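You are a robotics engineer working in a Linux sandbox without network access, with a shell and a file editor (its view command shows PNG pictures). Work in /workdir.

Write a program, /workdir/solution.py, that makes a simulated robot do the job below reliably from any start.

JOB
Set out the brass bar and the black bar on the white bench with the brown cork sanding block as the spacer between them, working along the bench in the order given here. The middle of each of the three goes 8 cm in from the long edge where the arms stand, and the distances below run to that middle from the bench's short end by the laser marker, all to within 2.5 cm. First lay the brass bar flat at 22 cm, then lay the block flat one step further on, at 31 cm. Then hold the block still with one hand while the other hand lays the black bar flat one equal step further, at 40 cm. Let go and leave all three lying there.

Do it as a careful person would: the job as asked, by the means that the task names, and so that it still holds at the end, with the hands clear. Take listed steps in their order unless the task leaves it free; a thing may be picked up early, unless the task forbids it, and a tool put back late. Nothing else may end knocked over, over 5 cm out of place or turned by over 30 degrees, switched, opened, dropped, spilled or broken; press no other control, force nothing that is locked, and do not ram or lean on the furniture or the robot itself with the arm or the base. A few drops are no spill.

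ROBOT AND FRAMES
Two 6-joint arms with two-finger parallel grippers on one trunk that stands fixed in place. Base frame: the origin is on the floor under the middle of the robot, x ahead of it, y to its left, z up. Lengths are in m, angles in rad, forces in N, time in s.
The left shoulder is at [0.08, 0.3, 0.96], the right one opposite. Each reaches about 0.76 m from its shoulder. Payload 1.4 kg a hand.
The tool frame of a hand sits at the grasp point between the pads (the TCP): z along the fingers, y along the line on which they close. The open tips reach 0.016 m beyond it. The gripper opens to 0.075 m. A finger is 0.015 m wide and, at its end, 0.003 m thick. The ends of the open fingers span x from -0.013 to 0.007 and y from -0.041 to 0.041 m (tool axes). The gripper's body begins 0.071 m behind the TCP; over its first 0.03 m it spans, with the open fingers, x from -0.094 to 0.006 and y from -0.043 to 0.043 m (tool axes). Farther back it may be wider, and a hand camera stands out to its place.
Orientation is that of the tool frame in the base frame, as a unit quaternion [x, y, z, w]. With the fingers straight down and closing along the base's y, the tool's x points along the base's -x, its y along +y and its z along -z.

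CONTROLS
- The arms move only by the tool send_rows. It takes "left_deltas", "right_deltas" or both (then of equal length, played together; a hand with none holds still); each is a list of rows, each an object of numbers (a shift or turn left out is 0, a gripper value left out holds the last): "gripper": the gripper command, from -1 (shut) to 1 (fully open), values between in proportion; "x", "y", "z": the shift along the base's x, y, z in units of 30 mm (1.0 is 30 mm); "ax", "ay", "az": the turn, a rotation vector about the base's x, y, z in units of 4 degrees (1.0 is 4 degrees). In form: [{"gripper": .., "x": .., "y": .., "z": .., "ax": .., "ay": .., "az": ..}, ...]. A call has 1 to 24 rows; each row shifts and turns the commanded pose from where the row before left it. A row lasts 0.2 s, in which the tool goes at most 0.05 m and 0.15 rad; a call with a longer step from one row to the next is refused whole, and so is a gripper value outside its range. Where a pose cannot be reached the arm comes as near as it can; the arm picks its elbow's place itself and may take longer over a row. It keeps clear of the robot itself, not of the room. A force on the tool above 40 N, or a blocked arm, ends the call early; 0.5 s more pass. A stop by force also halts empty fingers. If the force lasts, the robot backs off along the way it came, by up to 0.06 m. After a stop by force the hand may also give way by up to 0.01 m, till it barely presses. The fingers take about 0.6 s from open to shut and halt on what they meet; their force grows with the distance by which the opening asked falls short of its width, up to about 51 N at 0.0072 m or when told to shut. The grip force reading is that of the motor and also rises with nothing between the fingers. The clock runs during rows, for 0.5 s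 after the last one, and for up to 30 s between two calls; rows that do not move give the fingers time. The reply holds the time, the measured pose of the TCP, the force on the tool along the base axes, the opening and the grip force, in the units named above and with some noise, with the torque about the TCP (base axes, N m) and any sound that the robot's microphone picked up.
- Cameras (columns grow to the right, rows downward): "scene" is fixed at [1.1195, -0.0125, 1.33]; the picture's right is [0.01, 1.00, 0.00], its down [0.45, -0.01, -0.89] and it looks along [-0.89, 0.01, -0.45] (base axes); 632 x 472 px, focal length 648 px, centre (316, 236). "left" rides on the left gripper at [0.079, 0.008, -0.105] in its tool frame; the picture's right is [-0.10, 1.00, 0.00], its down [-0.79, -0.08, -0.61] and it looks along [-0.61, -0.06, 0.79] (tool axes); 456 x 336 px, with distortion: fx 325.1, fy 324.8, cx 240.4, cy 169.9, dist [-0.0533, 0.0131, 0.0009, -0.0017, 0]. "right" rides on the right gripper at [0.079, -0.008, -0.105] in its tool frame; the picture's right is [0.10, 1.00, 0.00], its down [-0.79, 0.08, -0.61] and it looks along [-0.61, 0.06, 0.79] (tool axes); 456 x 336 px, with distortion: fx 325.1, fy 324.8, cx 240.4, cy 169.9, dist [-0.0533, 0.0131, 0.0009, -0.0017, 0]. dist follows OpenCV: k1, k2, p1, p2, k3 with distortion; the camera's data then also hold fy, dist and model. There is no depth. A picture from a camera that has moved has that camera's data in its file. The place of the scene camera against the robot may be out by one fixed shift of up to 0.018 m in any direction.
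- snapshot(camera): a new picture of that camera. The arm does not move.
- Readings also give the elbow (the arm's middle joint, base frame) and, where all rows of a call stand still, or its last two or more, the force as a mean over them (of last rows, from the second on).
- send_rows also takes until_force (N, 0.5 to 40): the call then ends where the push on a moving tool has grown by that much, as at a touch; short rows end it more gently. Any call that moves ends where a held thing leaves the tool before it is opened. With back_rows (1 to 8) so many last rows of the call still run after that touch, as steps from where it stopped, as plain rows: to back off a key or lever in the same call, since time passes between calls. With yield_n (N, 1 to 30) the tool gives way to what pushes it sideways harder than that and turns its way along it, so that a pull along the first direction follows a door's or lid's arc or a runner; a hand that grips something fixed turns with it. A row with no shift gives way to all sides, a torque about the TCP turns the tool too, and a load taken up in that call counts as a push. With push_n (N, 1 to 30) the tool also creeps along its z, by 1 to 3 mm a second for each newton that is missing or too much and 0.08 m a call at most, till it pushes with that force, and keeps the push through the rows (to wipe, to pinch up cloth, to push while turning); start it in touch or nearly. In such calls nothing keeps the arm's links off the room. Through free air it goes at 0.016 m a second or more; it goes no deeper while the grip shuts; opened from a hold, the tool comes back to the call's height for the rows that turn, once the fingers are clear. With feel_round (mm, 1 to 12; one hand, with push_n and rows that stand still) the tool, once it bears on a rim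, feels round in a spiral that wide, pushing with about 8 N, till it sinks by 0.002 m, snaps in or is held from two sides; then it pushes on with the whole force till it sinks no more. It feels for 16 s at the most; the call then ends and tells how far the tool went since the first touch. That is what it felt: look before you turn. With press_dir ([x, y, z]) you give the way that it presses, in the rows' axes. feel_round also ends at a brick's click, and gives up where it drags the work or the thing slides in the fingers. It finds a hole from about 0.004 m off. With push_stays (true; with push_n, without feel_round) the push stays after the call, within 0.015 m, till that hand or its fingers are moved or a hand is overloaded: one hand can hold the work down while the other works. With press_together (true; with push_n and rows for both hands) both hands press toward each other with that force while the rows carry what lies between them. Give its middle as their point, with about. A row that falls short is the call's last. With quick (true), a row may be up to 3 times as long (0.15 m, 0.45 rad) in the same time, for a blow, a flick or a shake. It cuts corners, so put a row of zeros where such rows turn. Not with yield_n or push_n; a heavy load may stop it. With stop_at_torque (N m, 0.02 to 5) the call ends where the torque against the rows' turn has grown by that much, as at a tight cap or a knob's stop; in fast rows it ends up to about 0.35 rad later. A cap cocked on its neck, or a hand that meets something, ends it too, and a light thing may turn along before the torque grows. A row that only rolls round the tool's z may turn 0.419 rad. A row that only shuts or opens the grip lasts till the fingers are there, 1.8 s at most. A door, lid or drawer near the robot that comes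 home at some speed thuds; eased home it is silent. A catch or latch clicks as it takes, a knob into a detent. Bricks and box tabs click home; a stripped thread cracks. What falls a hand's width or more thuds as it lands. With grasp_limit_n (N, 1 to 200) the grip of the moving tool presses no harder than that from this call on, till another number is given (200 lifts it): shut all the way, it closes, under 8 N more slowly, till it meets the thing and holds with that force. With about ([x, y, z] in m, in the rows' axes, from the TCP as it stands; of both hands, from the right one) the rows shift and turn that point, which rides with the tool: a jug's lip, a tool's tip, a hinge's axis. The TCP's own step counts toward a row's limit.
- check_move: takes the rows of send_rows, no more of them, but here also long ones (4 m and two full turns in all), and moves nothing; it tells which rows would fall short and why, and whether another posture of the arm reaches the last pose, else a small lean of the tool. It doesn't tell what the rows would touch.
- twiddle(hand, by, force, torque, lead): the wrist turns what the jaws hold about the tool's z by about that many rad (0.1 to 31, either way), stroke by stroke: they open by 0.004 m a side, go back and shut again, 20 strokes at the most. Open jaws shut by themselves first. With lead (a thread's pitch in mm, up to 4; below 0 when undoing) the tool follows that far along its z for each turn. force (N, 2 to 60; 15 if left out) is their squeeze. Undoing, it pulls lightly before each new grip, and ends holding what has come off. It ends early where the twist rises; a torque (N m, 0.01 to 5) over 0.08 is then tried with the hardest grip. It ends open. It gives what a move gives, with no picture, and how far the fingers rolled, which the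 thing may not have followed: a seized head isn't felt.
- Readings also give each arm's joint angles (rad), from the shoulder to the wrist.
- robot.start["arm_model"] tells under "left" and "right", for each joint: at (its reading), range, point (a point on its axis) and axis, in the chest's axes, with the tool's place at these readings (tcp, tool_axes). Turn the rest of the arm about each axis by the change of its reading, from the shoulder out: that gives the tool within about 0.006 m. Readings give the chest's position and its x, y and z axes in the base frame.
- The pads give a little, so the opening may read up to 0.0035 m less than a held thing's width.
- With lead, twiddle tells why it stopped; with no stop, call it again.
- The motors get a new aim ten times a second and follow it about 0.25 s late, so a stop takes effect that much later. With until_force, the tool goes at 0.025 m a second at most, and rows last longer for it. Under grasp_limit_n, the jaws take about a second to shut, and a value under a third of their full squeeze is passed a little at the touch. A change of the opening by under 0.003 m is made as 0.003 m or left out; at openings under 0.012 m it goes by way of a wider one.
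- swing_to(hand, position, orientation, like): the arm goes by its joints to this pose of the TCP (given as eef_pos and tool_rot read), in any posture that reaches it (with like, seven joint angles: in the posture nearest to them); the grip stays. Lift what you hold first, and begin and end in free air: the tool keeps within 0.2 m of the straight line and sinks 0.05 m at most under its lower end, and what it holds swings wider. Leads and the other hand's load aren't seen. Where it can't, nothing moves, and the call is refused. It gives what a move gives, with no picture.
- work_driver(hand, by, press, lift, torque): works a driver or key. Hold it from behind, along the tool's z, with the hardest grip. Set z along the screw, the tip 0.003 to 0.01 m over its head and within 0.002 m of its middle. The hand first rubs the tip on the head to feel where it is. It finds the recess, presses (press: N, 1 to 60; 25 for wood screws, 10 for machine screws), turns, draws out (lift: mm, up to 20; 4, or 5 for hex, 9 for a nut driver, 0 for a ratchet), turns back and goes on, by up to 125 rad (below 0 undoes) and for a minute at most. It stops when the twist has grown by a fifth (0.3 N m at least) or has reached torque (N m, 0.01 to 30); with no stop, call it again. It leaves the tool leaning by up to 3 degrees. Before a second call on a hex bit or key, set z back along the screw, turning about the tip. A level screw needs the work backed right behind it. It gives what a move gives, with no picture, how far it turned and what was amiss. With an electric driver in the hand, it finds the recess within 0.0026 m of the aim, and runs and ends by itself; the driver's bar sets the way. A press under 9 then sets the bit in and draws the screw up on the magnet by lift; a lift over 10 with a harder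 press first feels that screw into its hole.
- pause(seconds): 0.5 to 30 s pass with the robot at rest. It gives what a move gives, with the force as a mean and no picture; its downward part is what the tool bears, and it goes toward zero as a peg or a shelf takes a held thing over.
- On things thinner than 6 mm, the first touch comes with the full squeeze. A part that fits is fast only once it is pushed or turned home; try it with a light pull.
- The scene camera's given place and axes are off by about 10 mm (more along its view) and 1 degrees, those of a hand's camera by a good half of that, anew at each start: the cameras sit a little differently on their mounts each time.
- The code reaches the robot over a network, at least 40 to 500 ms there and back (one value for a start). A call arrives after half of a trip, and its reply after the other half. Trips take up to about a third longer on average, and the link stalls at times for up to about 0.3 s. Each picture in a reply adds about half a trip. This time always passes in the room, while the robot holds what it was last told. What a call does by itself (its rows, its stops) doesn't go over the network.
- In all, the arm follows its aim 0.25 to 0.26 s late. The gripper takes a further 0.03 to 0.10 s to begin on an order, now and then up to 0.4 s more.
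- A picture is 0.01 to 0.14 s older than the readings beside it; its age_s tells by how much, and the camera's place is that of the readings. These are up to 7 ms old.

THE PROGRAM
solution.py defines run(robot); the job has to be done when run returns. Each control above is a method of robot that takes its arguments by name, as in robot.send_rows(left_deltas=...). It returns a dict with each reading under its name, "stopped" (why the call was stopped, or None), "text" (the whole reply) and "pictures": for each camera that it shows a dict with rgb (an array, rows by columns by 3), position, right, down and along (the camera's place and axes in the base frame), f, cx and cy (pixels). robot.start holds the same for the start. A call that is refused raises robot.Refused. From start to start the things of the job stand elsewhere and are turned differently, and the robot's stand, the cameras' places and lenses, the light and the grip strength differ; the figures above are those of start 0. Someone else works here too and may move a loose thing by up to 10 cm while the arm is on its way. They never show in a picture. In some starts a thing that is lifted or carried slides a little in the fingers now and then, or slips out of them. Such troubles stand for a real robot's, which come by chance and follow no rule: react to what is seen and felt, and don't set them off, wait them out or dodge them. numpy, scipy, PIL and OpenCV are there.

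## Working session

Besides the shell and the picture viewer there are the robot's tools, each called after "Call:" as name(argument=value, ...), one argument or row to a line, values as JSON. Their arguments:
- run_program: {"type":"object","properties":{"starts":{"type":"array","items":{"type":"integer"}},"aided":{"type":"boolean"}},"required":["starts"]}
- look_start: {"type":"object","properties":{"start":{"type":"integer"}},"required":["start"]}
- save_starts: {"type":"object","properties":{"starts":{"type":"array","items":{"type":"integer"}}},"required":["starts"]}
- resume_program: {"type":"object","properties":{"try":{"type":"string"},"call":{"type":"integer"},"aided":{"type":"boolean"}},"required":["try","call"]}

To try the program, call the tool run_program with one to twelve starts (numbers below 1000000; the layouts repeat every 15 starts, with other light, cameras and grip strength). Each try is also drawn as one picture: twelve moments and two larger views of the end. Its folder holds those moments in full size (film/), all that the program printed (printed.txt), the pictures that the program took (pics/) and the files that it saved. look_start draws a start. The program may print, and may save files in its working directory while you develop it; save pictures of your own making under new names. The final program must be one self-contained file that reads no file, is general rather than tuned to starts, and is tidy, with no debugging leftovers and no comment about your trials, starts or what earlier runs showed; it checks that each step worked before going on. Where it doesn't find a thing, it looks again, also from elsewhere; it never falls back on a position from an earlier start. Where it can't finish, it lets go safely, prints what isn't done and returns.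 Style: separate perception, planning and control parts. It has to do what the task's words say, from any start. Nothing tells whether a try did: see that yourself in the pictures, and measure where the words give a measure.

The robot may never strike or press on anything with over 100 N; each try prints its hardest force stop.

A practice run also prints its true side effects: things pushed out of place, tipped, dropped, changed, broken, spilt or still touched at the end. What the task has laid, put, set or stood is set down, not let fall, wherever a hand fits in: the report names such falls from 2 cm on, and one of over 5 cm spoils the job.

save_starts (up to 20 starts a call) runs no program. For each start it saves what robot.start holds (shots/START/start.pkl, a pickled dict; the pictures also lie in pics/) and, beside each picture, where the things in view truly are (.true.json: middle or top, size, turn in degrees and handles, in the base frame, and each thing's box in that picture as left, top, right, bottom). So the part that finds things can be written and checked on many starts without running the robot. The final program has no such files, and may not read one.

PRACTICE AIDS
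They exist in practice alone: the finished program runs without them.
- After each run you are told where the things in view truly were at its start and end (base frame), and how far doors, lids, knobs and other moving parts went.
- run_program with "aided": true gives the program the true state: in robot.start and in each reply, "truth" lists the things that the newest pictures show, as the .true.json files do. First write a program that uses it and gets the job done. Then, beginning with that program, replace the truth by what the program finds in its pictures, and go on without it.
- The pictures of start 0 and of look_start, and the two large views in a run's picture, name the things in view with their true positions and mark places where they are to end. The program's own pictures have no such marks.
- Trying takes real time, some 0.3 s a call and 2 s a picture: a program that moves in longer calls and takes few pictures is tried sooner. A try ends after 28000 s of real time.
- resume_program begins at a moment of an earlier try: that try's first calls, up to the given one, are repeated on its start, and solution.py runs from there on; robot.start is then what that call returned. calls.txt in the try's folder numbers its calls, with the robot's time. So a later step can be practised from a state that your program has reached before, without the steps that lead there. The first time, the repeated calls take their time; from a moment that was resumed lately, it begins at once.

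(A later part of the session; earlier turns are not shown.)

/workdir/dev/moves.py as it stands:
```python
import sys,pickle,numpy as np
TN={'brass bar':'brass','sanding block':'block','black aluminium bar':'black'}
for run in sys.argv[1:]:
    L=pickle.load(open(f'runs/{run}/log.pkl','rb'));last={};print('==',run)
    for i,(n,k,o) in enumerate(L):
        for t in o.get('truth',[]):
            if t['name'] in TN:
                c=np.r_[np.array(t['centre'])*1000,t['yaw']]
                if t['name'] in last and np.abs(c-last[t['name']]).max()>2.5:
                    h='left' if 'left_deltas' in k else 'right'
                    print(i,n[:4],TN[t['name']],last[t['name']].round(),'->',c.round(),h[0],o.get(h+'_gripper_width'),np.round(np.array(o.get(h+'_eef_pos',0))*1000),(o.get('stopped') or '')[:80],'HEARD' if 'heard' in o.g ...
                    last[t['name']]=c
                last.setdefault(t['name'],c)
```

Call:
run_program(
  starts=[1,2,3,4,7,8,9,10,13],
  aided=true,
)

```text
start 1: the program ran to its end; ended at 160 s after 121 calls; force stops 0; side effects: none; picture: runs/014_start1/film.png
truly, at the start (base frame, m): brass bar middle [0.562, 0.239, 0.878], turned -90.0 degrees; sanding block middle [0.578, 0.126, 0.89], turned 0.0 degrees; black aluminium bar middle [0.531, -0.077, 0.878], turned -90.0 degrees; bench brush middle [0.642, -0.27, 0.914], turned -87.0 degrees; index card middle [0.68, -0.51, 0.876], turned -88.0 degrees; sponge middle [0.73, -0.17, 0.891]
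truly, at the end (base frame, m): brass bar middle [0.424, 0.121, 0.878], turned -90.0 degrees; white bench top top [0.7, -0.29, 0.875], turned -90.0 degrees; sanding block middle [0.424, 0.033, 0.89], turned -1.0 degrees; black aluminium bar middle [0.431, -0.056, 0.878], turned -89.0 degrees; bench brush middle [0.642, -0.27, 0.914], turned -87.0 degrees
[ 29.3 s] the brass bar is no longer under the hand
[ 64.0 s] the brass bar lies 22.0 cm from the end and 7.6 cm from the edge
[ 95.5 s] the cork block lies 30.7 cm from the end and 7.3 cm from the edge
[128.2 s] holding the block
[150.3 s] the black bar lies 39.7 cm from the end and 8.0 cm from the edge
[160.0 s] done: the brass bar lies 22.0 cm from the end and 7.4 cm from the edge
[160.0 s] done: the cork block lies 30.8 cm from the end and 7.3 cm from the edge
[160.0 s] done: the black bar lies 39.7 cm from the end and 8.1 cm from the edge

start 2: the program ran to its end; ended at 172 s after 124 calls; force stops 0; side effects: none; picture: runs/014_start2/film.png
truly, at the start (base frame, m): brass bar middle [0.525, 0.226, 0.878], turned -90.0 degrees; sanding block middle [0.573, 0.122, 0.89], turned 0.0 degrees; black aluminium bar middle [0.504, -0.105, 0.878], turned -90.0 degrees; bench brush middle [0.642, -0.27, 0.914], turned -87.0 degrees; sponge middle [0.73, -0.17, 0.891]
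truly, at the end (base frame, m): brass bar middle [0.426, 0.119, 0.878], turned -91.0 degrees; sanding block middle [0.424, 0.03, 0.89], turned 0.0 degrees; black aluminium bar middle [0.432, -0.058, 0.878], turned -89.0 degrees; bench brush middle [0.642, -0.27, 0.914], turned -87.0 degrees
[ 53.1 s] the brass bar lies 22.2 cm from the end and 7.8 cm from the edge
[ 62.8 s] the cork block is no longer under the hand
[102.1 s] the cork block lies 31.1 cm from the end and 7.6 cm from the edge
[140.3 s] holding the block
[162.8 s] the black bar lies 39.9 cm from the end and 8.2 cm from the edge
[171.9 s] done: the brass bar lies 22.1 cm from the end and 7.7 cm from the edge
[171.9 s] done: the cork block lies 31.2 cm from the end and 7.5 cm from the edge
[171.9 s] done: the black bar lies 39.9 cm from the end and 8.2 cm from the edge

start 3: the program ran to its end; ended at 167 s after 119 calls; force stops 0; side effects: none; picture: runs/014_start3/film.png
truly, at the start (base frame, m): brass bar middle [0.541, 0.266, 0.878], turned -90.0 degrees; sanding block middle [0.6, 0.189, 0.89], turned 0.0 degrees; black aluminium bar middle [0.561, -0.189, 0.878], turned -90.0 degrees; bench brush middle [0.642, -0.22, 0.914], turned -87.0 degrees
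truly, at the end (base frame, m): brass bar middle [0.426, 0.169, 0.878], turned -90.0 degrees; white bench top top [0.7, -0.24, 0.875], turned -90.0 degrees; sanding block middle [0.426, 0.079, 0.89], turned -1.0 degrees; black aluminium bar middle [0.429, -0.01, 0.878], turned -89.0 degrees; bench brush middle [0.642, -0.22, 0.914], turned -87.0 degrees; index card middle [0.68, -0.46, 0.876], turned -88.0 degrees
[ 54.2 s] the brass bar lies 22.2 cm from the end and 7.8 cm from the edge
[ 63.0 s] the cork block is no longer under the hand
[ 98.5 s] the cork block lies 31.1 cm from the end and 7.5 cm from the edge
[133.1 s] holding the block
[155.3 s] the black bar lies 39.9 cm from the end and 7.9 cm from the edge
[167.0 s] done: the brass bar lies 22.2 cm from the end and 7.6 cm from the edge
[167.0 s] done: the cork block lies 31.1 cm from the end and 7.5 cm from the edge
[167.0 s] done: the black bar lies 40.0 cm from the end and 7.9 cm from the edge

start 4: the program ran to its end; ended at 149 s after 120 calls; force stops 0; side effects: none; picture: runs/014_start4/film.png
truly, at the start (base frame, m): brass bar middle [0.536, 0.267, 0.878], turned -90.0 degrees; sanding block middle [0.573, 0.167, 0.89], turned 0.0 degrees; black aluminium bar middle [0.523, -0.063, 0.878], turned -90.0 degrees; bench brush middle [0.642, -0.22, 0.914], turned -87.0 degrees
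truly, at the end (base frame, m): brass bar middle [0.425, 0.168, 0.878], turned -90.0 degrees; sanding block middle [0.424, 0.08, 0.89], turned 1.0 degrees; black aluminium bar middle [0.433, -0.012, 0.878], turned -89.0 degrees; bench brush middle [0.642, -0.22, 0.914], turned -87.0 degrees; index card middle [0.68, -0.46, 0.876], turned -88.0 degrees
[ 29.1 s] the brass bar is no longer under the hand
[ 60.0 s] the brass bar lies 22.0 cm from the end and 7.7 cm from the edge
[ 92.0 s] the cork block lies 30.9 cm from the end and 7.5 cm from the edge
[122.2 s] holding the block
[145.1 s] the black bar lies 40.1 cm from the end and 8.2 cm from the edge
[148.5 s] done: the brass bar lies 22.0 cm from the end and 7.5 cm from the edge
[148.5 s] done: the cork block lies 30.9 cm from the end and 7.5 cm from the edge
[148.5 s] done: the black bar lies 40.0 cm from the end and 8.2 cm from the edge

start 7: the program ran to its end; ended at 257 s after 177 calls; force stops 0; side effects: none; picture: runs/014_start7/film.png
truly, at the start (base frame, m): brass bar middle [0.553, 0.237, 0.878], turned -90.0 degrees; sanding block middle [0.576, 0.14, 0.89], turned 0.0 degrees; black aluminium bar middle [0.531, -0.288, 0.878], turned -90.0 degrees; bench brush middle [0.642, -0.27, 0.914], turned -87.0 degrees; sponge middle [0.73, -0.17, 0.891]
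truly, at the end (base frame, m): brass bar middle [0.43, 0.116, 0.878], turned -89.0 degrees; sanding block middle [0.426, 0.03, 0.89], turned 0.0 degrees; black aluminium bar middle [0.428, -0.054, 0.878], turned -89.0 degrees; bench brush middle [0.642, -0.27, 0.914], turned -87.0 degrees
truly, parts that move: parts scale tare button slides from 0 (shut) to 2 (open) mm: -0 at the start, -0 to -0 on the way, -0 at the end
[ 41.2 s] the left hand was stopped (stopped in row 7 (left hand): the held thing left the tool; the commanded pose is now the measured one)
[ 64.1 s] the left hand was stopped (stopped in row 2 (left hand): the held thing left the tool; the commanded pose is now the measured one)
[101.3 s] the brass bar lies 22.2 cm from the end and 8.1 cm from the edge
[135.6 s] the cork block lies 30.8 cm from the end and 7.7 cm from the edge
[149.7 s] looking for the black bar
[230.2 s] holding the block
[252.9 s] the black bar lies 39.2 cm from the end and 7.8 cm from the edge
[256.3 s] done: the brass bar lies 22.2 cm from the end and 8.0 cm from the edge
[256.3 s] done: the cork block lies 30.8 cm from the end and 7.6 cm from the edge
[256.3 s] done: the black bar lies 39.2 cm from the end and 7.8 cm from the edge

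start 8: the program ran to its end; ended at 148 s after 115 calls; force stops 0; side effects: none; picture: runs/014_start8/film.png
truly, at the start (base frame, m): brass bar middle [0.506, 0.217, 0.878], turned -90.0 degrees; sanding block middle [0.555, 0.144, 0.89], turned 0.0 degrees; black aluminium bar middle [0.522, -0.274, 0.878], turned -90.0 degrees; bench brush middle [0.642, -0.27, 0.914], turned -87.0 degrees; sponge middle [0.73, -0.17, 0.891]
truly, at the end (base frame, m): brass bar middle [0.434, 0.118, 0.878], turned -90.0 degrees; white bench top top [0.7, -0.29, 0.875], turned -90.0 degrees; sanding block middle [0.434, 0.032, 0.89], turned -4.0 degrees; black aluminium bar middle [0.432, -0.059, 0.878], turned -89.0 degrees; bench brush middle [0.642, -0.27, 0.914], turned -87.0 degrees
truly, parts that move: parts scale tare button slides from 0 (shut) to 2 (open) mm: -0 at the start, -0 to -0 on the way, -0 at the end
[ 52.2 s] the brass bar lies 22.1 cm from the end and 8.6 cm from the edge
[ 89.9 s] the cork block lies 30.7 cm from the end and 8.5 cm from the edge
[122.0 s] holding the block
[144.6 s] the black bar lies 39.7 cm from the end and 8.3 cm from the edge
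[147.8 s] done: the brass bar lies 22.0 cm from the end and 8.5 cm from the edge
[147.8 s] done: the cork block lies 30.7 cm from the end and 8.5 cm from the edge
[147.8 s] done: the black bar lies 39.7 cm from the end and 8.3 cm from the edge

start 9: the program ran to its end; ended at 130 s after 107 calls; force stops 0; side effects: none; picture: runs/014_start9/film.png
truly, at the start (base frame, m): brass bar middle [0.524, 0.22, 0.878], turned -90.0 degrees; white bench top top [0.65, -0.29, 0.875], turned -90.0 degrees; sanding block middle [0.552, 0.137, 0.89], turned 0.0 degrees; black aluminium bar middle [0.508, -0.111, 0.878], turned -90.0 degrees; bench brush middle [0.592, -0.27, 0.914], turned -87.0 degrees; index card middle [0.63, -0.51, 0.876], turned -88.0 degrees
truly, at the end (base frame, m): brass bar middle [0.378, 0.112, 0.878], turned -90.0 degrees; white bench top top [0.65, -0.29, 0.875], turned -90.0 degrees; sanding block middle [0.376, 0.027, 0.89], turned -1.0 degrees; black aluminium bar middle [0.383, -0.061, 0.878], turned -90.0 degrees; bench brush middle [0.592, -0.27, 0.914], turned -87.0 degrees; index card middle [0.63, -0.51, 0.876], turned -88.0 degrees; sponge middle [0.68, -0.17, 0.891]
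truly, parts that move: parts scale tare button slides from 0 (shut) to 2 (open) mm: -0 at the start, -0 to -0 on the way, -0 at the end
[ 46.0 s] the brass bar lies 22.5 cm from the end and 7.9 cm from the edge
[ 75.1 s] the cork block lies 31.0 cm from the end and 7.6 cm from the edge
[106.1 s] holding the block
[126.8 s] the black bar lies 39.8 cm from the end and 8.4 cm from the edge
[129.8 s] done: the brass bar lies 22.6 cm from the end and 7.9 cm from the edge
[129.8 s] done: the cork block lies 31.0 cm from the end and 7.7 cm from the edge
[129.8 s] done: the black bar lies 39.9 cm from the end and 8.4 cm from the edge

start 10: the program ran to its end; ended at 145 s after 115 calls; force stops 0; side effects: none; picture: runs/014_start10/film.png
truly, at the start (base frame, m): brass bar middle [0.516, 0.292, 0.878], turned -90.0 degrees; sanding block middle [0.594, 0.184, 0.89], turned 0.0 degrees; black aluminium bar middle [0.541, -0.186, 0.878], turned -90.0 degrees; bench brush middle [0.642, -0.22, 0.914], turned -87.0 degrees
truly, at the end (base frame, m): brass bar middle [0.426, 0.17, 0.878], turned -91.0 degrees; sanding block middle [0.426, 0.081, 0.89], turned 0.0 degrees; black aluminium bar middle [0.429, -0.005, 0.878], turned -90.0 degrees; bench brush middle [0.642, -0.22, 0.914], turned -87.0 degrees; index card middle [0.68, -0.46, 0.876], turned -88.0 degrees
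[ 52.9 s] the brass bar lies 21.9 cm from the end and 7.8 cm from the edge
[ 82.0 s] the cork block lies 30.7 cm from the end and 7.7 cm from the edge
[116.0 s] holding the block
[136.9 s] the black bar lies 39.3 cm from the end and 8.0 cm from the edge
[145.3 s] done: the brass bar lies 21.9 cm from the end and 7.7 cm from the edge
[145.3 s] done: the cork block lies 30.7 cm from the end and 7.6 cm from the edge
[145.3 s] done: the black bar lies 39.3 cm from the end and 7.9 cm from the edge

start 13: the program ran to its end; ended at 201 s after 162 calls; force stops 1, the hardest at 40 N; side effects: none; picture: runs/014_start13/film.png
truly, at the start (base frame, m): brass bar middle [0.414, 0.248, 0.878], turned -90.0 degrees; sanding block middle [0.439, 0.123, 0.89], turned 0.0 degrees; black aluminium bar middle [0.407, -0.142, 0.878], turned -90.0 degrees; bench brush middle [0.592, -0.27, 0.914], turned -87.0 degrees; index card middle [0.63, -0.51, 0.876], turned -88.0 degrees
truly, at the end (base frame, m): brass bar middle [0.386, 0.116, 0.878], turned -90.0 degrees; white bench top top [0.65, -0.29, 0.875], turned -90.0 degrees; sanding block middle [0.375, 0.032, 0.89], turned 0.0 degrees; black aluminium bar middle [0.381, -0.054, 0.878], turned -90.0 degrees; bench brush middle [0.592, -0.27, 0.914], turned -87.0 degrees; sponge middle [0.68, -0.17, 0.891]
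[ 21.2 s] moving the cork block aside
[ 50.9 s] the brass bar is no longer under the hand
[ 57.0 s] looking for the brass bar
[ 69.5 s] the left hand was stopped (stopped in row 1 (left hand): the force on the tool passed its limit at 40 N (the readings are from after the stop); the commanded pose is now the measured one)
[102.5 s] the brass bar lies 22.3 cm from the end and 8.8 cm from the edge
[136.3 s] the cork block lies 30.8 cm from the end and 7.6 cm from the edge
[170.8 s] holding the block
[192.7 s] the black bar lies 39.3 cm from the end and 8.3 cm from the edge
[201.3 s] done: the brass bar lies 22.3 cm from the end and 8.7 cm from the edge
[201.3 s] done: the cork block lies 30.7 cm from the end and 7.6 cm from the edge
[201.3 s] done: the black bar lies 39.4 cm from the end and 8.3 cm from the edge
```

```bash
cd /workdir && awk '/no longer under/{f=1} f' runs/014_start13/trace.txt | head -40 | cut -c1-250; python3 dev/moves.py 014_start13 | cut -c1-170 | head -24
```

```text
>>> the brass bar is no longer under the hand
45 52.7 free_hands/rest/travel/move left n 3 cmd [-18.    0.4  35.8] got [-13.5   2.2  31.3] true [385.1 258.7 954.3] lean 29 F [0.8, -1.4, -1.9] w 0.075 0.0  
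46 54.4 free_hands/rest/travel/move left n 5 cmd [-84.   44.4  41. ] got [-87.9  43.2  46.3] true [ 296.1  299.1 1004.1] lean 5 F [-2.8, -0.3, -2.9] w 0.075 0.0  
47 run/work/check_row/look/look {'camera': 'scene'}
      seen [294.8 344.4   1.  874.1] [10, 9] cork 1 [513. 139.   1.] e[1. 9. 2.] | black1 [ 411. -139.    1.] e[4. 3. 1.] hints ['brass bar']
48 57.0 look_at/look_from/travel/move left n 5 cmd [ 96.6 -43.6 -37.9] got [ 96.3 -40.8 -34.7] true [393.1 261.5 968.1] lean 12 F [-5.4, 1.2, -2.0] w 0.075 0.2  
49 find/look_at/look_from/look/look {'camera': 'left'}
      seen [294.2 344.1   1.1 874.3] [10, 10] cork 0 [512. 139.   0.] e[0. 9. 1.] hints ['brass bar']
>>> looking for the brass bar
50 59.0 find/rest/travel/move left n 5 cmd [-92.   40.8  29. ] got [-86.5  37.1  25.9] true [305.5 296.9 995.9] lean 6 F [4.5, -1.5, 1.2] w 0.075 0.1  
51 transfer/pick_up/find/look/look {'camera': 'scene'}
      seen [294.1 344.2   1.1 874.4] [11, 10] cork 1 [512. 139.   0.] e[0. 9. 1.] | black1 [ 411. -139.    1.] e[4. 3. 1.] hints ['brass bar']
52 61.1 look_at/look_from/travel/move left n 4 cmd [ 24.6  -5.4 -29.9] got [ 21.8  -3.9 -30.2] true [327.3 293.4 965. ] lean 11 F [3.3, -0.8, 1.9] w 0.075 0.1  
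53 find/look_at/look_from/look/look {'camera': 'left'}
      seen [293.8 344.2   1.1 874.4] [11, 11] cork 0 [512. 140.   0.] e[ 0. 10.  1.] | brass1 [350. 292.   2.] e[-4.  6.  2.] hints []
54 lay/transfer/pick_up/look/look {'camera': 'scene'}
      seen [294.  344.4   1.1 874.6] [12, 11] cork 1 [512. 140.   0.] e[ 0. 10.  1.] | black1 [ 411. -139.    1.] e[4. 3. 1.] | brass0 [350. 293.   1.] e[-4.  7.  1.] hints []
55 64.5 transfer/pick_up/take/move left n 8 cmd [ 11.8  -0.3 -36.5] got [ 13.2   1.2 -35.5] true [341.8 294.5 925.5] lean 40 F [3.0, 0.3, 1.5] w 0.075 0.1  
56 transfer/pick_up/take/look/look {'camera': 'left'}
      seen [293.6 344.1   1.1 874.6] [12, 12] cork 0 [512. 140.   0.] e[-0. 10.  1.] | brass0 [350. 293.   1.] e[-4.  7.  1.] hints []
57 66.0 transfer/pick_up/take/move left n 2 cmd [ 3.8 -3.  -9.9] got [ 3.9 -2.6 -5.9] true [345.2 293.2 918.4] lean 41 F [-0.5, 0.1, 2.6] w 0.0399 0.0  
58 67.8 pick_up/take/lower/_push left n 6 cmd [ -0.1  -0.4 -33.9] got [  0.8  -1.4 -27.6] true [346.  291.9 890.8] lean 40 F [-5.0, 1.1, 10.3] w 0.0399 0.0  
59 68.7 take/lower/_press/_push left n 1 cmd [ 0.  0. -5.] got [ 0.   0.5 -0.6] true [346.1 292.4 890.1] lean 41 F [-10.3, 0.8, 18.5] w 0.0399 0.0  
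60 69.5 transfer/pick_up/take/shut left n 2 cmd [0 0 0] got [3.2 0.6 1.2] true [349.3 293.  891.2] lean 41 F [0.3, 0.5, -0.7] w 0.03 0.0  stopped in row 1 (left hand): the force on the tool passed its limit at 40 N (the readings
>>> the left hand was stopped (stopped in row 1 (left hand): the force on the tool passed its limit at 40 N (the readings are from after the stop); the commanded pose is now the measured one)
61 70.7 free_hands/release/release/open left n 2 cmd [0 0 0] got [-0.2  1.6  0.1] true [349.1 294.6 891.3] lean 41 F [-0.7, 1.1, -1.3] w 0.042 0.1  
62 72.0 release/release/move_level/move left n 3 cmd [-10.8   0.3  21.7] got [-14.4   0.   14.8] true [334.6 294.3 906.3] lean 41 F [0.2, 0.7, -2.8] w 0.042 0.2  
63 72.8 release/release/move_level/move left n 1 cmd [3.6 0.3 6.9] got [ 3.3 -0.1  6.7] true [337.9 294.2 913. ] lean 41 F [0.4, 0.0, -3.7] w 0.042 0.2  
64 74.2 free_hands/rest/travel/move left n 4 cmd [-23.1   0.3  46.3] got [-23.2  -0.7  48.4] true [314.7 293.1 961.5] lean 41 F [-0.7, 0.8, -3.8] w 0.042 0.1  
65 76.4 free_hands/rest/travel/move left n 8 cmd [-13.7   8.   33. ] got [-12.7   7.2  36. ] true [ 301.   299.7 1002.3] lean 6 F [-3.4, -0.2, -2.3] w 0.042 0.0  
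66 run/work/check_row/look/look {'camera': 'scene'}
      seen [293.6 344.1   1.1 874.8] [13, 13] cork 1 [512. 140.   0.] e[-0. 10.  1.] | black1 [ 411. -139.    1.] e[4. 3. 1.] | brass1 [350. 293.   1.] e[-9.  8.  1.] hints []
67 78.6 look_at/look_from/travel/move left n 5 cmd [  3.7  -8.2 -43.7] got [  4.5  -5.4 -41.5] true [306.  294.6 957.7] lean 29 F [2.4, 0.9, 1.0] w 0.075 0.2  
68 find/look_at/look_from/look/look {'camera': 'left'}
      seen [292.3 343.7   1.2 874.7] [14, 14] cork 0 [512. 140.   1.] e[-0. 10.  2.] | brass1 [351. 292.   1.] e[-8.  7.  1.] hints []
69 lay/transfer/pick_up/look/look {'camera': 'scene'}
      seen [292.3 343.8   1.2 874.9] [15, 15] cork 1 [512. 140.   1.] e[-0. 10.  2.] | black1 [ 410. -139.    1.] e[3. 3. 1.] | brass1 [351. 292.   1.] e[-8.  7.  1.] hints []
70 80.7 transfer/pick_up/take/move left n 3 cmd [ 35.5  -3.6 -30.9] got [ 35.3  -4.7 -28.2] true [340.7 291.  928.1] lean 31 F [-2.1, 1.0, 0.7] w 0.075 0.0  
71 transfer/pick_up/take/look/look {'camera': 'left'}
      seen [292.1 343.6   1.3 875. ] [15, 16] cork 0 [511. 140.   1.] e[-1. 10.  2.] | brass1 [351. 292.   1.] e[-8.  7.  1.] hints []
== 014_start13
29 send block [439. 123. 890.   0.] -> [437. 123. 900.  -1.] l 0.0612 [442. 120. 912.]  
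30 send block [437. 123. 900.  -1.] -> [439. 122. 907.  -1.] l 0.0612 [445. 119. 922.]  
31 send block [439. 122. 907.  -1.] -> [517. 128. 919.   0.] l 0.0612 [523. 126. 934.]  
32 send block [517. 128. 919.   0.] -> [516. 129. 911.  -1.] l 0.0612 [521. 127. 925.]  
33 send block [516. 129. 911.  -1.] -> [512. 130. 898.  -1.] l 0.0612 [518. 128. 912.]  
34 send block [512. 130. 898.  -1.] -> [512. 130. 892.  -1.] l 0.0612 [518. 128. 905.]  
43 send brass [414. 248. 878. -90.] -> [354. 286. 878. -90.] l 0.075 [404. 249. 926.]  
60 send brass [354. 286. 878. -90.] -> [359. 285. 878. -90.] l 0.03 [356. 285. 896.] stopped in row 1 (left hand): the force on the tool passed its limit at 40 N (th 
75 send brass [359. 285. 878. -90.] -> [360. 282. 878. -90.] l 0.0117 [359. 283. 895.]  
76 send brass [360. 282. 878. -90.] -> [356. 282. 889. -90.] l 0.0117 [356. 283. 906.]  
77 send brass [356. 282. 889. -90.] -> [360. 283. 900. -90.] l 0.0117 [359. 284. 918.]  
78 send brass [360. 283. 900. -90.] -> [385. 122. 902. -91.] l 0.0117 [384. 117. 920.]  
79 send brass [385. 122. 902. -91.] -> [383. 118. 892. -90.] l 0.0117 [381. 112. 909.]  
80 send brass [383. 118. 892. -90.] -> [385. 117. 878. -90.] l 0.0117 [384. 112. 895.]  
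100 send block [512. 130. 892.  -1.] -> [512. 133. 890.   0.] l 0.0612 [514. 130. 902.]  
101 send block [512. 133. 890.   0.] -> [507. 135. 898.   0.] l 0.0612 [509. 133. 911.]  
102 send block [507. 135. 898.   0.] -> [513. 133. 910.   0.] l 0.0612 [514. 131. 923.]  
103 send block [513. 133. 910.   0.] -> [515.  67. 921.   0.] l 0.0612 [515.  62. 934.]  
104 send block [515.  67. 921.   0.] -> [513.  64. 912.   0.] l 0.0612 [512.  58. 924.]  
105 send block [513.  64. 912.   0.] -> [379.  31. 901.   0.] l 0.0612 [379.  24. 915.]  
106 send block [379.  31. 901.   0.] -> [379.  31. 911.   0.] l 0.0612 [378.  25. 924.]  
107 send block [379.  31. 911.   0.] -> [377.  33. 900.   0.] l 0.0612 [376.  26. 913.]  
108 send block [377.  33. 900.   0.] -> [378.  31. 894.   0.] l 0.0612 [377.  24. 907.]  
```

```bash
cd /workdir && awk '/the cork block lies/{f=1} f' runs/014_start7/trace.txt | head -80 | cut -c1-230; python3 dev/moves.py 014_start7 | cut -c1-170 | head -24
```

```text
>>> the cork block lies 30.8 cm from the end and 7.7 cm from the edge
107 139.0 free_hands/rest/travel/move left n 11 cmd [-83.2 264.9  -6.8] got [-78.9 264.3  -6.3] true [304.2 298.8 998.9] lean 5 F [3.3, -1.4, 2.5] w 0.0749 0.0  
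108 run/work/check_row/look/look {'camera': 'scene'}
      seen [360.  345.5   0.6 873.9] [15, 20] brass1 [442. 124.   1.] e[12.  8. -0.] | cork 1 [439.  38.   1.] e[13.  8.  1.] hints ['black bar']
109 149.7 look_at/look_from/travel/move right n 19 cmd [275.1 367.4 -53.1] got [276.  364.7 -48. ] true [577.9  71.  958.6] lean 54 F [-1.9, -1.3, 0.1] w 0.0749 0.0  
110 find/look_at/look_from/look/look {'camera': 'right'}
      seen [360.  345.5   0.6 873.9] [15, 20]  hints ['black bar']
>>> looking for the black bar
111 154.5 find/rest/travel/move right n 19 cmd [-276.9 -364.4   49.1] got [-276.1 -359.6   43.5] true [ 300.7 -295.3  992.6] lean 5 F [4.6, 1.6, 2.7] w 0.0749 0.0  
112 lay_beside_held_block/pick_up/find/look/look {'camera': 'scene'}
      seen [360.  345.4   0.6 874.1] [16, 21] brass1 [442. 124.   1.] e[12.  8.  0.] | cork 1 [439.  38.   1.] e[13.  8.  1.] hints ['black bar']
113 159.6 look_at/look_from/travel/move right n 19 cmd [187.6 427.1 -49.6] got [186.2 422.  -45. ] true [485.5 132.9 958.3] lean 52 F [-7.8, -10.2, -2.2] w 0.0749 0.1  
114 find/look_at/look_from/look/look {'camera': 'right'}
      seen [358.7 345.3   0.5 874.7] [16, 21] brass0 [441. 124.   1.] e[11.  8.  0.] | cork 0 [437.  38.   1.] e[11.  8.  1.] hints []
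115 161.1 make_way_for/rest/travel/move right n 2 cmd [-9.6 -4.1 21.1] got [-9. -2.  3.] true [481.2 131.7 941.7] lean 48 F [6.3, 6.2, -1.9] w 0.0749 0.1  
116 162.2 make_way_for/rest/travel/move right n 2 cmd [-8.  -3.5 17.9] got [-7.4 -3.4 20. ] true [474.1 128.7 962.1] lean 48 F [3.1, 2.6, -1.6] w 0.0749 0.1  
117 166.6 make_way_for/rest/travel/move right n 18 cmd [-177.1 -421.5   29.7] got [-177.2 -421.3   40.8] true [ 299.8 -299.9 1011.4] lean 6 F [-0.5, 1.4, -1.7] w 0.0749 0.1  
118 168.3 find/look_from/travel/move left n 5 cmd [  77.4 -100.7    4. ] got [ 72.  -98.9   2.9] true [ 374.7  197.3 1003. ] lean 5 F [-4.3, 2.5, -3.2] w 0.0749 0.1  
119 pick_up/find/look_from/look/look {'camera': 'left'}
      seen [358.5 345.1   0.5 874.7] [17, 22] brass1 [441. 124.   1.] e[11.  8.  0.] | cork 0 [437.  38.   1.] e[11.  8.  1.] hints []
120 170.2 find/look_from/travel/move left n 4 cmd [  5.1 -92.2  -1. ] got [  5.7 -91.2   1.2] true [ 381.4  106.2 1006.4] lean 10 F [-3.3, 1.9, -1.7] w 0.0749 0.0  
121 pick_up/find/look_from/look/look {'camera': 'left'}
      seen [358.7 345.1   0.6 874.9] [18, 23] brass1 [441. 124.   1.] e[11.  8.  0.] | cork 1 [437.  38.   1.] e[11.  8.  1.] hints []
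122 172.9 find/look_from/travel/move left n 7 cmd [ -1.  175.7  -0.4] got [  2.4 175.5  -4.5] true [ 382.7  285.  1000.2] lean 5 F [1.6, -0.8, -0.4] w 0.0749 0.1  
123 pick_up/find/look_from/look/look {'camera': 'left'}
      seen [358.7 345.2   0.6 874.9] [19, 24] brass1 [441. 124.   1.] e[11.  8.  0.] hints ['black bar']
124 175.1 make_way_for/rest/travel/move left n 4 cmd [-83.5  14.5   0.1] got [-83.7  12.5   1.1] true [ 299.7  297.5 1000.2] lean 5 F [3.9, 0.2, 2.6] w 0.0749 0.0  
125 179.2 look_at/look_from/travel/move right n 16 cmd [110.4 367.9 -48.8] got [109.2 369.3 -46. ] true [406.7  76.4 958. ] lean 34 F [-2.5, -4.4, -1.0] w 0.0749 0.0  
126 find/look_at/look_from/look/look {'camera': 'right'}
      seen [358.5 345.1   0.6 874.1] [19, 25] brass1 [441. 124.   1.] e[11.  8.  0.] | cork 0 [437.  38.   1.] e[11.  8.  1.] hints []
127 183.6 make_way_for/rest/travel/move right n 16 cmd [-109.7 -369.3   32.4] got [-107.4 -370.5   28.6] true [ 302.1 -301.3  996. ] lean 5 F [1.7, 1.1, 0.4] w 0.0749 0.0  
128 186.7 find/look_from/travel/move left n 12 cmd [  81.9 -275.8    0.2] got [  81.2 -274.     4.3] true [ 381.3   17.  1007.7] lean 20 F [-6.8, 6.7, -5.1] w 0.0749 0.0  
129 pick_up/find/look_from/look/look {'camera': 'left'}
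      seen [358.7 345.    0.6 874.2] [19, 25] brass1 [441. 124.   1.] e[11.  8.  0.] | cork 1 [438.  38.   1.] e[12.  8.  1.] hints ['black bar']
130 190.6 make_way_for/rest/travel/move left n 12 cmd [-80.  276.1  -4.8] got [-78.5 274.2  -8.4] true [301.5 297.5 995.1] lean 6 F [0.8, -2.0, -1.1] w 0.0749 0.1  
131 194.0 look_at/look_from/travel/move right n 13 cmd [299.4  63.7 -32.6] got [295.4  63.6 -29. ] true [ 594.1 -238.7  958.3] lean 39 F [-4.3, -2.2, -0.7] w 0.0749 0.1  
132 find/look_at/look_from/look/look {'camera': 'right'}
      seen [358.7 345.    0.6 874.2] [19, 25]  hints []
133 197.4 find/look_from/travel/move right n 11 cmd [-215.   158.8   48. ] got [-211.4  158.3   46.9] true [ 387.2  -74.9 1003.9] lean 6 F [1.6, 0.7, 1.9] w 0.0749 0.2  
134 pick_up/find/look_from/look/look {'camera': 'right'}
      seen [358.4 344.9   0.6 872.9] [20, 25] black1 [ 545. -277.   -0.] e[14. 11. -0.] | brass0 [441. 124.   1.] e[11.  8.  0.] | cork 1 [438.  37.   1.] e[12.  7.  1.] hints []
135 200.9 look_at/look_from/travel/move right n 9 cmd [  92.4 -199.6  -57.9] got [  91.8 -196.1  -61.1] true [ 475.6 -273.   950. ] lean 41 F [3.0, 1.1, 1.0] w 0.0749 0.1  
136 find/look_at/look_from/look/look {'camera': 'right'}
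      seen [357.8 344.9   0.6 873.3] [20, 25] black1 [ 557. -296.   -0.] e[26. -8. -0.] hints []
137 202.1 look_at/look_from/travel/move right n 1 cmd [ 12.8 -20.7   6.6] got [  7.9 -21.9   5.2] true [ 483.1 -297.4  952.5] lean 42 F [-5.8, 0.8, -3.2] w 0.0749 0.0  
138 find/look_at/look_from/look/look {'camera': 'right'}
      seen [357.4 344.8   0.6 873.6] [20, 25] black1 [ 554. -296.   -0.] e[23. -8. -0.] hints []
139 lay/lay_beside_held_block/pick_up/look/look {'camera': 'scene'}
      seen [357.4 344.8   0.6 873.6] [21, 26] brass1 [440. 123.   1.] e[10.  7.  0.] | cork 1 [436.  37.   1.] e[10.  7.  1.] hints []
140 204.4 lay_beside_held_block/pick_up/take/move right n 3 cmd [ 45.3   1.3 -26.5] got [ 45.3   0.  -22.3] true [ 527.7 -297.3  927.8] lean 45 F [-4.0, -0.3, -0.5] w 0.0749 0.1  
141 lay_beside_held_block/pick_up/take/look/look {'camera': 'right'}
      seen [356.9 344.8   0.5 874. ] [21, 26] black1 [ 550. -296.   -0.] e[19. -8. -0.] hints []
142 206.0 lay_beside_held_block/pick_up/take/move right n 3 cmd [  0.6   1.7 -14.1] got [ 5.9  1.  -7.9] true [ 533.9 -296.3  920. ] lean 46 F [0.0, -1.1, 1.5] w 0.0399 0.1  
143 206.9 pick_up/take/settle/move right n 1 cmd [-5.3  0.7 -6.2] got [-4.3  1.1 -6.6] true [ 529.5 -295.2  913.4] lean 45 F [3.5, -0.7, 2.7] w 0.0399 0.1  
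144 208.6 pick_up/take/lower/_push right n 5 cmd [ -0.6  -0.4 -28.9] got [  0.1  -0.1 -21. ] true [ 529.4 -295.3  891.9] lean 45 F [-4.0, -0.3, 6.1] w 0.0399 0.0  
145 209.4 take/lower/_press/_push right n 1 cmd [ 0.  0. -5.] got [ 0.4 -0.5 -0.2] true [ 529.8 -295.8  891.7] lean 46 F [-4.0, -0.5, 8.7] w 0.0399 0.1  
146 210.9 lay_beside_held_block/pick_up/take/shut right n 2 cmd [0 0 0] got [ 3.2 -4.8  0. ] true [ 532.9 -300.6  891.6] lean 46 F [-2.2, -0.3, 6.0] w 0.0118 52.0  
147 212.5 lay_beside_held_block/carry/move_level/move right n 3 cmd [ 4.8 -5.1 34.5] got [-5.  -1.8  5.8] true [ 527.9 -302.4  897.8] lean 44 F [2.0, -0.8, -2.2] w 0.0118 51.9  
148 213.5 lay_beside_held_block/carry/move_level/move right n 2 cmd [ 5.5  1.7 16. ] got [ 4.8  1.7 14.3] true [ 532.9 -300.7  912.2] lean 46 F [-0.2, 0.1, -2.6] w 0.0118 52.1  
149 217.4 lay_beside_held_block/carry/move_level/move right n 16 cmd [-110.1  161.5   -3.5] got [-104.2  164.4    4.9] true [ 430.6 -131.5  922.2] lean 46 F [2.5, 0.9, -0.8] w 0.0118 51.5  
150 218.3 lay_beside_held_block/carry/move_level/move right n 1 cmd [-5.9 -2.9 -8.4] got [-4.6 -2.5 -6.1] true [ 426.1 -134.1  916.2] lean 45 F [1.2, 0.9, -1.0] w 0.0118 51.6  
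151 221.2 look_at/look_from/travel/move left n 11 cmd [  71.7 -255.    -2.1] got [  68.4 -254.9    0.2] true [368.   36.2 998.7] lean 20 F [-8.0, 7.1, -4.7] w 0.0749 0.0  
152 hold_block/look_at/look_from/look/look {'camera': 'left'}
      seen [357.1 344.7   0.5 874. ] [22, 26] brass1 [439. 123.   1.] e[9. 7. 0.] | cork 1 [436.  37.   1.] e[10.  7.  1.] hints []
153 223.7 lay_beside_held_block/hold_block/take/move left n 7 cmd [102.3   0.1 -59.8] got [100.5  -1.4 -57.9] true [469.1  35.7 942.4] lean 22 F [-6.9, 4.4, -3.5] w 0.0749 0.0  
154 lay_beside_held_block/hold_block/take/look/look {'camera': 'left'}
      seen [357.6 344.6   0.6 873.9] [22, 26] brass0 [440. 123.   1.] e[10.  7.  0.] | cork 0 [436.  37.   1.] e[10.  7.  1.] hints []
155 225.3 lay_beside_held_block/hold_block/take/move left n 3 cmd [  6.9   2.1 -10.6] got [  9.3   2.1 -10.1] true [478.8  37.6 931.1] lean 23 F [-0.7, 0.2, 0.5] w 0.0749 0.0  
156 227.2 hold_block/take/lower/_push left n 6 cmd [ -2.5  -0.  -32.5] got [ -1.3   0.3 -32.8] true [477.6  37.9 898.2] lean 22 F [-0.5, 0.2, 0.0] w 0.0749 0.1  
157 228.5 lay_beside_held_block/hold_block/take/shut left n 2 cmd [0 0 0] got [-0.1 -0.3 -0.1] true [477.5  37.6 898.1] lean 22 F [2.7, -1.3, 2.7] w 0.0612 51.8  
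158 229.3 lay_beside_held_block/hold_block/lower/_push left n 1 cmd [ 1.2 -0.1 -4.9] got [ 0.2  0.1 -0.1] true [477.7  37.7 898. ] lean 22 F [0.9, -1.1, 2.8] w 0.0612 52.0  
159 230.2 hold_block/lower/_press/_push left n 1 cmd [ 0.  0. -5.] got [0.  0.2 0.1] true [477.7  37.9 898.1] lean 22 F [6.6, -5.9, 7.3] w 0.0612 51.9  
>>> holding the block
160 232.2 lay_beside_held_block/carry/move_level/move right n 7 cmd [-1.9 76.3 -4.3] got [-6.  70.2 -5.5] true [420.9 -63.4 908.8] lean 46 F [-1.4, -2.2, -0.3] w 0.0118 51.8  
161 233.3 lay/lay_beside_held_block/set_down/move right n 2 cmd [ 0.6  5.3 -4.8] got [2.6 8.2 0. ] true [423.5 -55.1 908.4] lean 47 F [-0.6, -2.2, 0.8] w 0.0118 51.9  
162 234.6 lay_beside_held_block/set_down/lower/_push right n 3 cmd [ -1.9  -2.8 -17.5] got [  1.9   1.8 -10.5] true [425.3 -53.4 897.5] lean 47 F [-2.3, -1.0, 6.8] w 0.0118 51.8  
163 235.5 set_down/lower/_press/_push right n 1 cmd [ 0.  0. -5.] got [2.5 2.  0.1] true [427.8 -51.4 897.5] lean 48 F [1.1, 0.7, 4.7] w 0.0118 52.0  
164 236.8 release/release/ease/_push right n 3 cmd [ 0.   0.  12.1] got [-0.6 -0.9  0.5] true [427.2 -52.3 898. ] lean 48 F [1.9, 1.0, -1.7] w 0.0118 52.1  
165 238.0 set_down/release/release/open right n 2 cmd [0 0 0] got [0.9 2.  1.9] true [428.1 -50.3 899.9] lean 48 F [1.4, 0.7, -0.1] w 0.0277 0.1  
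166 239.3 release/release/move_level/move right n 3 cmd [-3.8  7.6 23.7] got [-11.1   0.5  10. ] true [417.1 -49.5 910.6] lean 47 F [-0.4, -1.1, -3.1] w 0.0277 0.0  
== 014_start7
30 send brass [553. 237. 878. -90.] -> [555. 236. 892. -90.] l 0.0118 [560. 237. 900.]  
32 send brass [555. 236. 892. -90.] -> [517. 219. 878. -92.] l 0.0 [491. 208. 912.] stopped in row 7 (left hand): the held thing left the tool; the commanded pose i 
47 send brass [517. 219. 878. -92.] -> [518. 216. 878. -92.] l 0.0118 [517. 218. 887.]  
48 send brass [518. 216. 878. -92.] -> [514. 217. 888. -92.] l 0.0118 [513. 218. 898.]  
49 send brass [514. 217. 888. -92.] -> [516. 216. 892. -92.] l 0.0118 [515. 218. 903.]  
50 send brass [516. 216. 892. -92.] -> [ 503.  221.  878. -102.] l 0.0 [497. 216. 914.] stopped in row 2 (left hand): the held thing left the tool; the commanded pose i 
66 send brass [ 503.  221.  878. -102.] -> [ 499.  221.  882. -103.] l 0.0118 [501. 223. 887.]  
67 send brass [ 499.  221.  882. -103.] -> [ 504.  220.  899. -103.] l 0.0118 [505. 222. 905.]  
68 send brass [ 504.  220.  899. -103.] -> [471. 187. 907. -96.] l 0.0118 [472. 190. 912.]  
69 send brass [471. 187. 907. -96.] -> [461. 187. 898. -96.] l 0.0118 [462. 189. 903.]  
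70 send brass [461. 187. 898. -96.] -> [428. 117. 903. -90.] l 0.0118 [430. 121. 908.]  
71 send brass [428. 117. 903. -90.] -> [427. 118. 891. -90.] l 0.0118 [430. 122. 896.]  
72 send brass [427. 118. 891. -90.] -> [428. 116. 878. -89.] l 0.0118 [430. 121. 884.]  
92 send block [576. 140. 890.   0.] -> [575. 140. 902.   0.] l 0.0612 [583. 144. 900.]  
94 send block [575. 140. 902.   0.] -> [475.  32. 919.   0.] l 0.0612 [483.  37. 918.]  
95 send block [475.  32. 919.   0.] -> [468.  35. 910.   0.] l 0.0612 [476.  41. 910.]  
96 send block [468.  35. 910.   0.] -> [429.  30. 912.   0.] l 0.0612 [437.  36. 912.]  
97 send block [429.  30. 912.   0.] -> [426.  30. 902.   0.] l 0.0612 [434.  36. 902.]  
98 send block [426.  30. 902.   0.] -> [426.  29. 893.   0.] l 0.0612 [434.  35. 893.]  
102 send block [426.  29. 893.   0.] -> [426.  30. 890.   0.] l 0.0749 [436.  36. 894.]  
146 send black [ 531. -288.  878.  -90.] -> [ 534. -296.  878.  -92.] r 0.0118 [ 522. -294.  897.]  
147 send black [ 534. -296.  878.  -92.] -> [ 528. -295.  882.  -92.] r 0.0118 [ 517. -296.  903.]  
148 send black [ 528. -295.  882.  -92.] -> [ 533. -295.  897.  -92.] r 0.0118 [ 522. -294.  918.]  
```

```bash
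cd /workdir && grep -B1 "seen" runs/014_start7/trace.txt | grep -v "^--" | paste - - | sed 's/  */ /g' | cut -c1-250 | head -40; for r in runs/013_* runs/014_*; do echo $r $(grep -c "hints \['" $r/trace.txt) $(grep -o "black[01] [^|]*" $r/trace.txt | head -2); done
```

```text
5 run/work/survey/look/look {'camera': 'left'}	 seen [355.5 343.2 1.1 873.2] [1, 1] brass1 [565. 244. 1.] e[12. 7. 1.] | cork 0 [591. 147. 1.] e[15. 7. 1.] hints []
7 work/survey/look_from/look/look {'camera': 'left'}	 seen [356.8 344.2 0.8 873.1] [1, 1] brass1 [566. 243. 1.] e[13. 6. 1.] hints []
9 work/survey/look_from/look/look {'camera': 'left'}	 seen [357.2 346. 0.3 873.1] [2, 2] brass1 [565. 244. 0.] e[12. 7. 0.] hints []
11 work/survey/look_from/look/look {'camera': 'left'}	 seen [356.1 344.9 0.5 874.6] [3, 3] brass1 [563. 244. 1.] e[10. 7. 1.] | cork 1 [587. 148. 1.] e[11. 8. 1.] hints []
13 work/survey/look_from/look/look {'camera': 'left'}	 seen [357.8 343.7 0.7 875.1] [4, 3] brass0 [565. 244. 1.] e[12. 7. 1.] hints []
16 work/survey/look_from/look/look {'camera': 'right'}	 seen [356.7 343.8 0.4 874.5] [5, 3] hints ['black bar']
18 work/survey/look_from/look/look {'camera': 'right'}	 seen [355.6 343.5 0.5 874.7] [6, 3] hints ['black bar']
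20 run/work/check_row/look/look {'camera': 'scene'}	 seen [354.7 343. 0.7 875.6] [7, 4] black0 [642. 152. -89.] e[111. 440. -89.] | brass1 [561. 244. 1.] e[8. 7. 1.] | cork 1 [586. 147. 1.] e[10. 7. 1.] hints ['black bar']
22 find/look_at/look_from/look/look {'camera': 'left'}	 seen [357.2 344.8 0.5 874.5] [7, 5] brass1 [563. 245. 0.] e[10. 8. 0.] | cork 0 [587. 148. 0.] e[11. 8. 0.] hints ['black bar']
23 lay/transfer/pick_up/look/look {'camera': 'scene'}	 seen [357. 344.6 0.5 874.7] [8, 6] brass1 [563. 245. 0.] e[10. 8. 0.] | cork 1 [587. 148. 0.] e[11. 8. 0.] hints ['black bar']
25 transfer/pick_up/take/look/look {'camera': 'left'}	 seen [357.9 345.4 0.5 874. ] [8, 7] brass1 [564. 245. 0.] e[11. 8. 0.] | cork 0 [588. 149. 0.] e[12. 9. 0.] hints ['black bar']
38 run/work/check_row/look/look {'camera': 'scene'}	 seen [356.8 345. 0.5 874.6] [9, 8] black0 [642. 153. -89.] e[111. 441. -89.] | brass1 [526. 227. -1.] e[9. 8. 1.] | cork 1 [586. 148. 0.] e[10. 8. 0.] hints ['black bar']
40 find/look_at/look_from/look/look {'camera': 'left'}	 seen [356.7 345.1 0.5 874.8] [9, 9] brass1 [527. 227. -1.] e[10. 8. 1.] | cork 0 [586. 148. 0.] e[10. 8. 0.] hints ['black bar']
41 lay/transfer/pick_up/look/look {'camera': 'scene'}	 seen [356.7 345.2 0.5 874.8] [10, 10] brass1 [526. 227. -1.] e[9. 8. 1.] | cork 1 [586. 149. 0.] e[10. 9. 0.] hints ['black bar']
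43 transfer/pick_up/take/look/look {'camera': 'left'}	 seen [356.8 345.3 0.5 874.8] [10, 11] brass1 [527. 227. -1.] e[10. 8. 1.] | cork 0 [586. 149. 0.] e[10. 9. 0.] hints ['black bar']
56 run/work/check_row/look/look {'camera': 'scene'}	 seen [356.6 345.3 0.5 874.9] [11, 12] black0 [642. 154. -89.] e[111. 442. -89.] | brass1 [511. 229. -12.] e[8. 8. 0.] | cork 1 [586. 149. 0.] e[10. 9. 0.] hints ['black bar']
58 find/look_at/look_from/look/look {'camera': 'left'}	 seen [357.8 345.6 0.5 874.4] [11, 13] brass1 [513. 229. -12.] e[10. 8. 0.] | cork 1 [587. 149. 0.] e[11. 9. 0.] hints ['black bar']
59 lay/transfer/pick_up/look/look {'camera': 'scene'}	 seen [358. 345.6 0.5 874.4] [12, 14] black0 [643. 154. -89.] e[112. 442. -89.] | brass1 [513. 229. -12.] e[10. 8. 0.] | cork 1 [587. 149. 0.] e[11. 9. 0.] hints ['black bar']
61 transfer/pick_up/take/look/look {'camera': 'left'}	 seen [358.5 345.5 0.5 874.1] [12, 15] brass1 [513. 229. -12.] e[10. 8. 0.] | cork 0 [588. 149. 0.] e[12. 9. 0.] hints ['black bar']
80 find/look_at/look_from/look/look {'camera': 'left'}	 seen [359. 345.8 0.5 873.9] [12, 16] brass1 [442. 124. 1.] e[12. 8. -0.] | cork 1 [588. 149. 0.] e[12. 9. 0.] hints ['black bar']
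82 run/work/check_row/look/look {'camera': 'scene'}	 seen [359.1 345.9 0.5 873.9] [13, 17] black0 [644. 155. -90.] e[113. 443. -90.] | brass1 [441. 124. 1.] e[11. 8. -0.] | cork 1 [588. 149. 0.] e[12. 9. 0.] hints ['black bar']
84 find/look_at/look_from/look/look {'camera': 'left'}	 seen [359. 345.8 0.5 873.9] [13, 18] cork 1 [588. 150. 0.] e[12. 10. 0.] hints ['black bar']
85 lay/transfer/pick_up/look/look {'camera': 'scene'}	 seen [359.3 345.9 0.5 874. ] [14, 19] black0 [644. 155. -90.] e[113. 443. -90.] | brass1 [441. 124. 1.] e[11. 8. -0.] | cork 1 [589. 150. 0.] e[13. 10. 0.] hints ['black bar']
87 transfer/pick_up/take/look/look {'camera': 'left'}	 seen [359.2 345.6 0.5 874. ] [14, 19] cork 0 [589. 149. 0.] e[13. 9. 0.] hints ['black bar']
106 find/look_at/look_from/look/look {'camera': 'left'}	 seen [359.9 345.5 0.5 874. ] [14, 19] brass1 [442. 124. 1.] e[12. 8. 0.] | cork 1 [440. 39. 1.] e[14. 9. 1.] hints ['black bar']
108 run/work/check_row/look/look {'camera': 'scene'}	 seen [360. 345.5 0.6 873.9] [15, 20] brass1 [442. 124. 1.] e[12. 8. -0.] | cork 1 [439. 38. 1.] e[13. 8. 1.] hints ['black bar']
110 find/look_at/look_from/look/look {'camera': 'right'}	 seen [360. 345.5 0.6 873.9] [15, 20] hints ['black bar']
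112 lay_beside_held_block/pick_up/find/look/look {'camera': 'scene'}	 seen [360. 345.4 0.6 874.1] [16, 21] brass1 [442. 124. 1.] e[12. 8. 0.] | cork 1 [439. 38. 1.] e[13. 8. 1.] hints ['black bar']
114 find/look_at/look_from/look/look {'camera': 'right'}	 seen [358.7 345.3 0.5 874.7] [16, 21] brass0 [441. 124. 1.] e[11. 8. 0.] | cork 0 [437. 38. 1.] e[11. 8. 1.] hints []
119 pick_up/find/look_from/look/look {'camera': 'left'}	 seen [358.5 345.1 0.5 874.7] [17, 22] brass1 [441. 124. 1.] e[11. 8. 0.] | cork 0 [437. 38. 1.] e[11. 8. 1.] hints []
121 pick_up/find/look_from/look/look {'camera': 'left'}	 seen [358.7 345.1 0.6 874.9] [18, 23] brass1 [441. 124. 1.] e[11. 8. 0.] | cork 1 [437. 38. 1.] e[11. 8. 1.] hints []
123 pick_up/find/look_from/look/look {'camera': 'left'}	 seen [358.7 345.2 0.6 874.9] [19, 24] brass1 [441. 124. 1.] e[11. 8. 0.] hints ['black bar']
126 find/look_at/look_from/look/look {'camera': 'right'}	 seen [358.5 345.1 0.6 874.1] [19, 25] brass1 [441. 124. 1.] e[11. 8. 0.] | cork 0 [437. 38. 1.] e[11. 8. 1.] hints []
129 pick_up/find/look_from/look/look {'camera': 'left'}	 seen [358.7 345. 0.6 874.2] [19, 25] brass1 [441. 124. 1.] e[11. 8. 0.] | cork 1 [438. 38. 1.] e[12. 8. 1.] hints ['black bar']
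132 find/look_at/look_from/look/look {'camera': 'right'}	 seen [358.7 345. 0.6 874.2] [19, 25] hints []
134 pick_up/find/look_from/look/look {'camera': 'right'}	 seen [358.4 344.9 0.6 872.9] [20, 25] black1 [ 545. -277. -0.] e[14. 11. -0.] | brass0 [441. 124. 1.] e[11. 8. 0.] | cork 1 [438. 37. 1.] e[12. 7. 1.] hints []
136 find/look_at/look_from/look/look {'camera': 'right'}	 seen [357.8 344.9 0.6 873.3] [20, 25] black1 [ 557. -296. -0.] e[26. -8. -0.] hints []
138 find/look_at/look_from/look/look {'camera': 'right'}	 seen [357.4 344.8 0.6 873.6] [20, 25] black1 [ 554. -296. -0.] e[23. -8. -0.] hints []
139 lay/lay_beside_held_block/pick_up/look/look {'camera': 'scene'}	 seen [357.4 344.8 0.6 873.6] [21, 26] brass1 [440. 123. 1.] e[10. 7. 0.] | cork 1 [436. 37. 1.] e[10. 7. 1.] hints []
141 lay_beside_held_block/pick_up/take/look/look {'camera': 'right'}	 seen [356.9 344.8 0.5 874. ] [21, 26] black1 [ 550. -296. -0.] e[19. -8. -0.] hints []
runs/013_start0 18 black1 [ 543. -145. 0.] e[ 1. -2. 0.] black1 [ 544. -146. 0.] e[ 2. -3. 0.]
runs/013_start11 20 black1 [ 533. -208. -0.] e[ 0. 6. -0.] hints ['black bar'] black1 [ 532. -209. -0.] e[-1. 5. -0.]
runs/013_start12 30 black1 [ 597. -192. -1.] e[ 2. -9. -1.] hints ['black bar'] black0 [ 598. -189. -1.] e[ 3. -6. -1.] hints ['black bar']
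runs/013_start14 18 black1 [ 604. -104. 1.] e[13. -2. 1.] hints [] black1 [ 598. -106. 1.] e[ 7. -4. 1.]
runs/013_start5 31 black1 [ 562. -141. 1.] e[5. 4. 1.] hints ['black bar'] black1 [ 562. -143. 1.] e[5. 2. 1.]
runs/013_start6 0 black1 [ 520. -218. 1.] e[ 6. -5. 1.] hints [] black1 [ 514. -215. 1.] e[ 0. -2. 1.] hints []
runs/014_start1 26 black1 [535. -77. 0.] e[ 4. -0. 0.] hints ['black bar'] black1 [534. -76. 1.] e[3. 1. 1.]
runs/014_start10 11 black1 [ 543. -184. 0.] e[2. 2. 0.] hints [] black0 [ 542. -185. 0.] e[1. 1. 0.] hints []
runs/014_start13 23 black1 [ 408. -140. 1.] e[1. 2. 1.] hints ['brass bar'] black1 [ 410. -138. 1.] e[3. 4. 1.]
runs/014_start2 24 black1 [511. -99. -0.] e[ 7. 6. -0.] black1 [510. -99. -0.] e[ 6. 6. -0.]
runs/014_start3 0 black1 [ 564. -188. 0.] e[3. 1. 0.] hints [] black1 [ 560. -191. 0.] e[-1. -2. 0.]
runs/014_start4 22 black1 [526. -61. 0.] e[3. 2. 0.] hints ['black bar'] black1 [525. -61. 0.] e[2. 2. 0.] hints ['black bar']
runs/014_start7 25 black0 [642. 152. -89.] e[111. 440. -89.] black0 [642. 153. -89.] e[111. 441. -89.]
runs/014_start8 14 black1 [ 518. -276. 0.] e[-4. -2. 0.] black1 [ 517. -274. 0.] e[-5. -0. 0.]
runs/014_start9 22 black1 [ 522. -107. 1.] e[14. 4. 1.] hints ['black bar'] black1 [ 520. -106. 1.] e[12. 5. 1.] hints ['black bar']
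```

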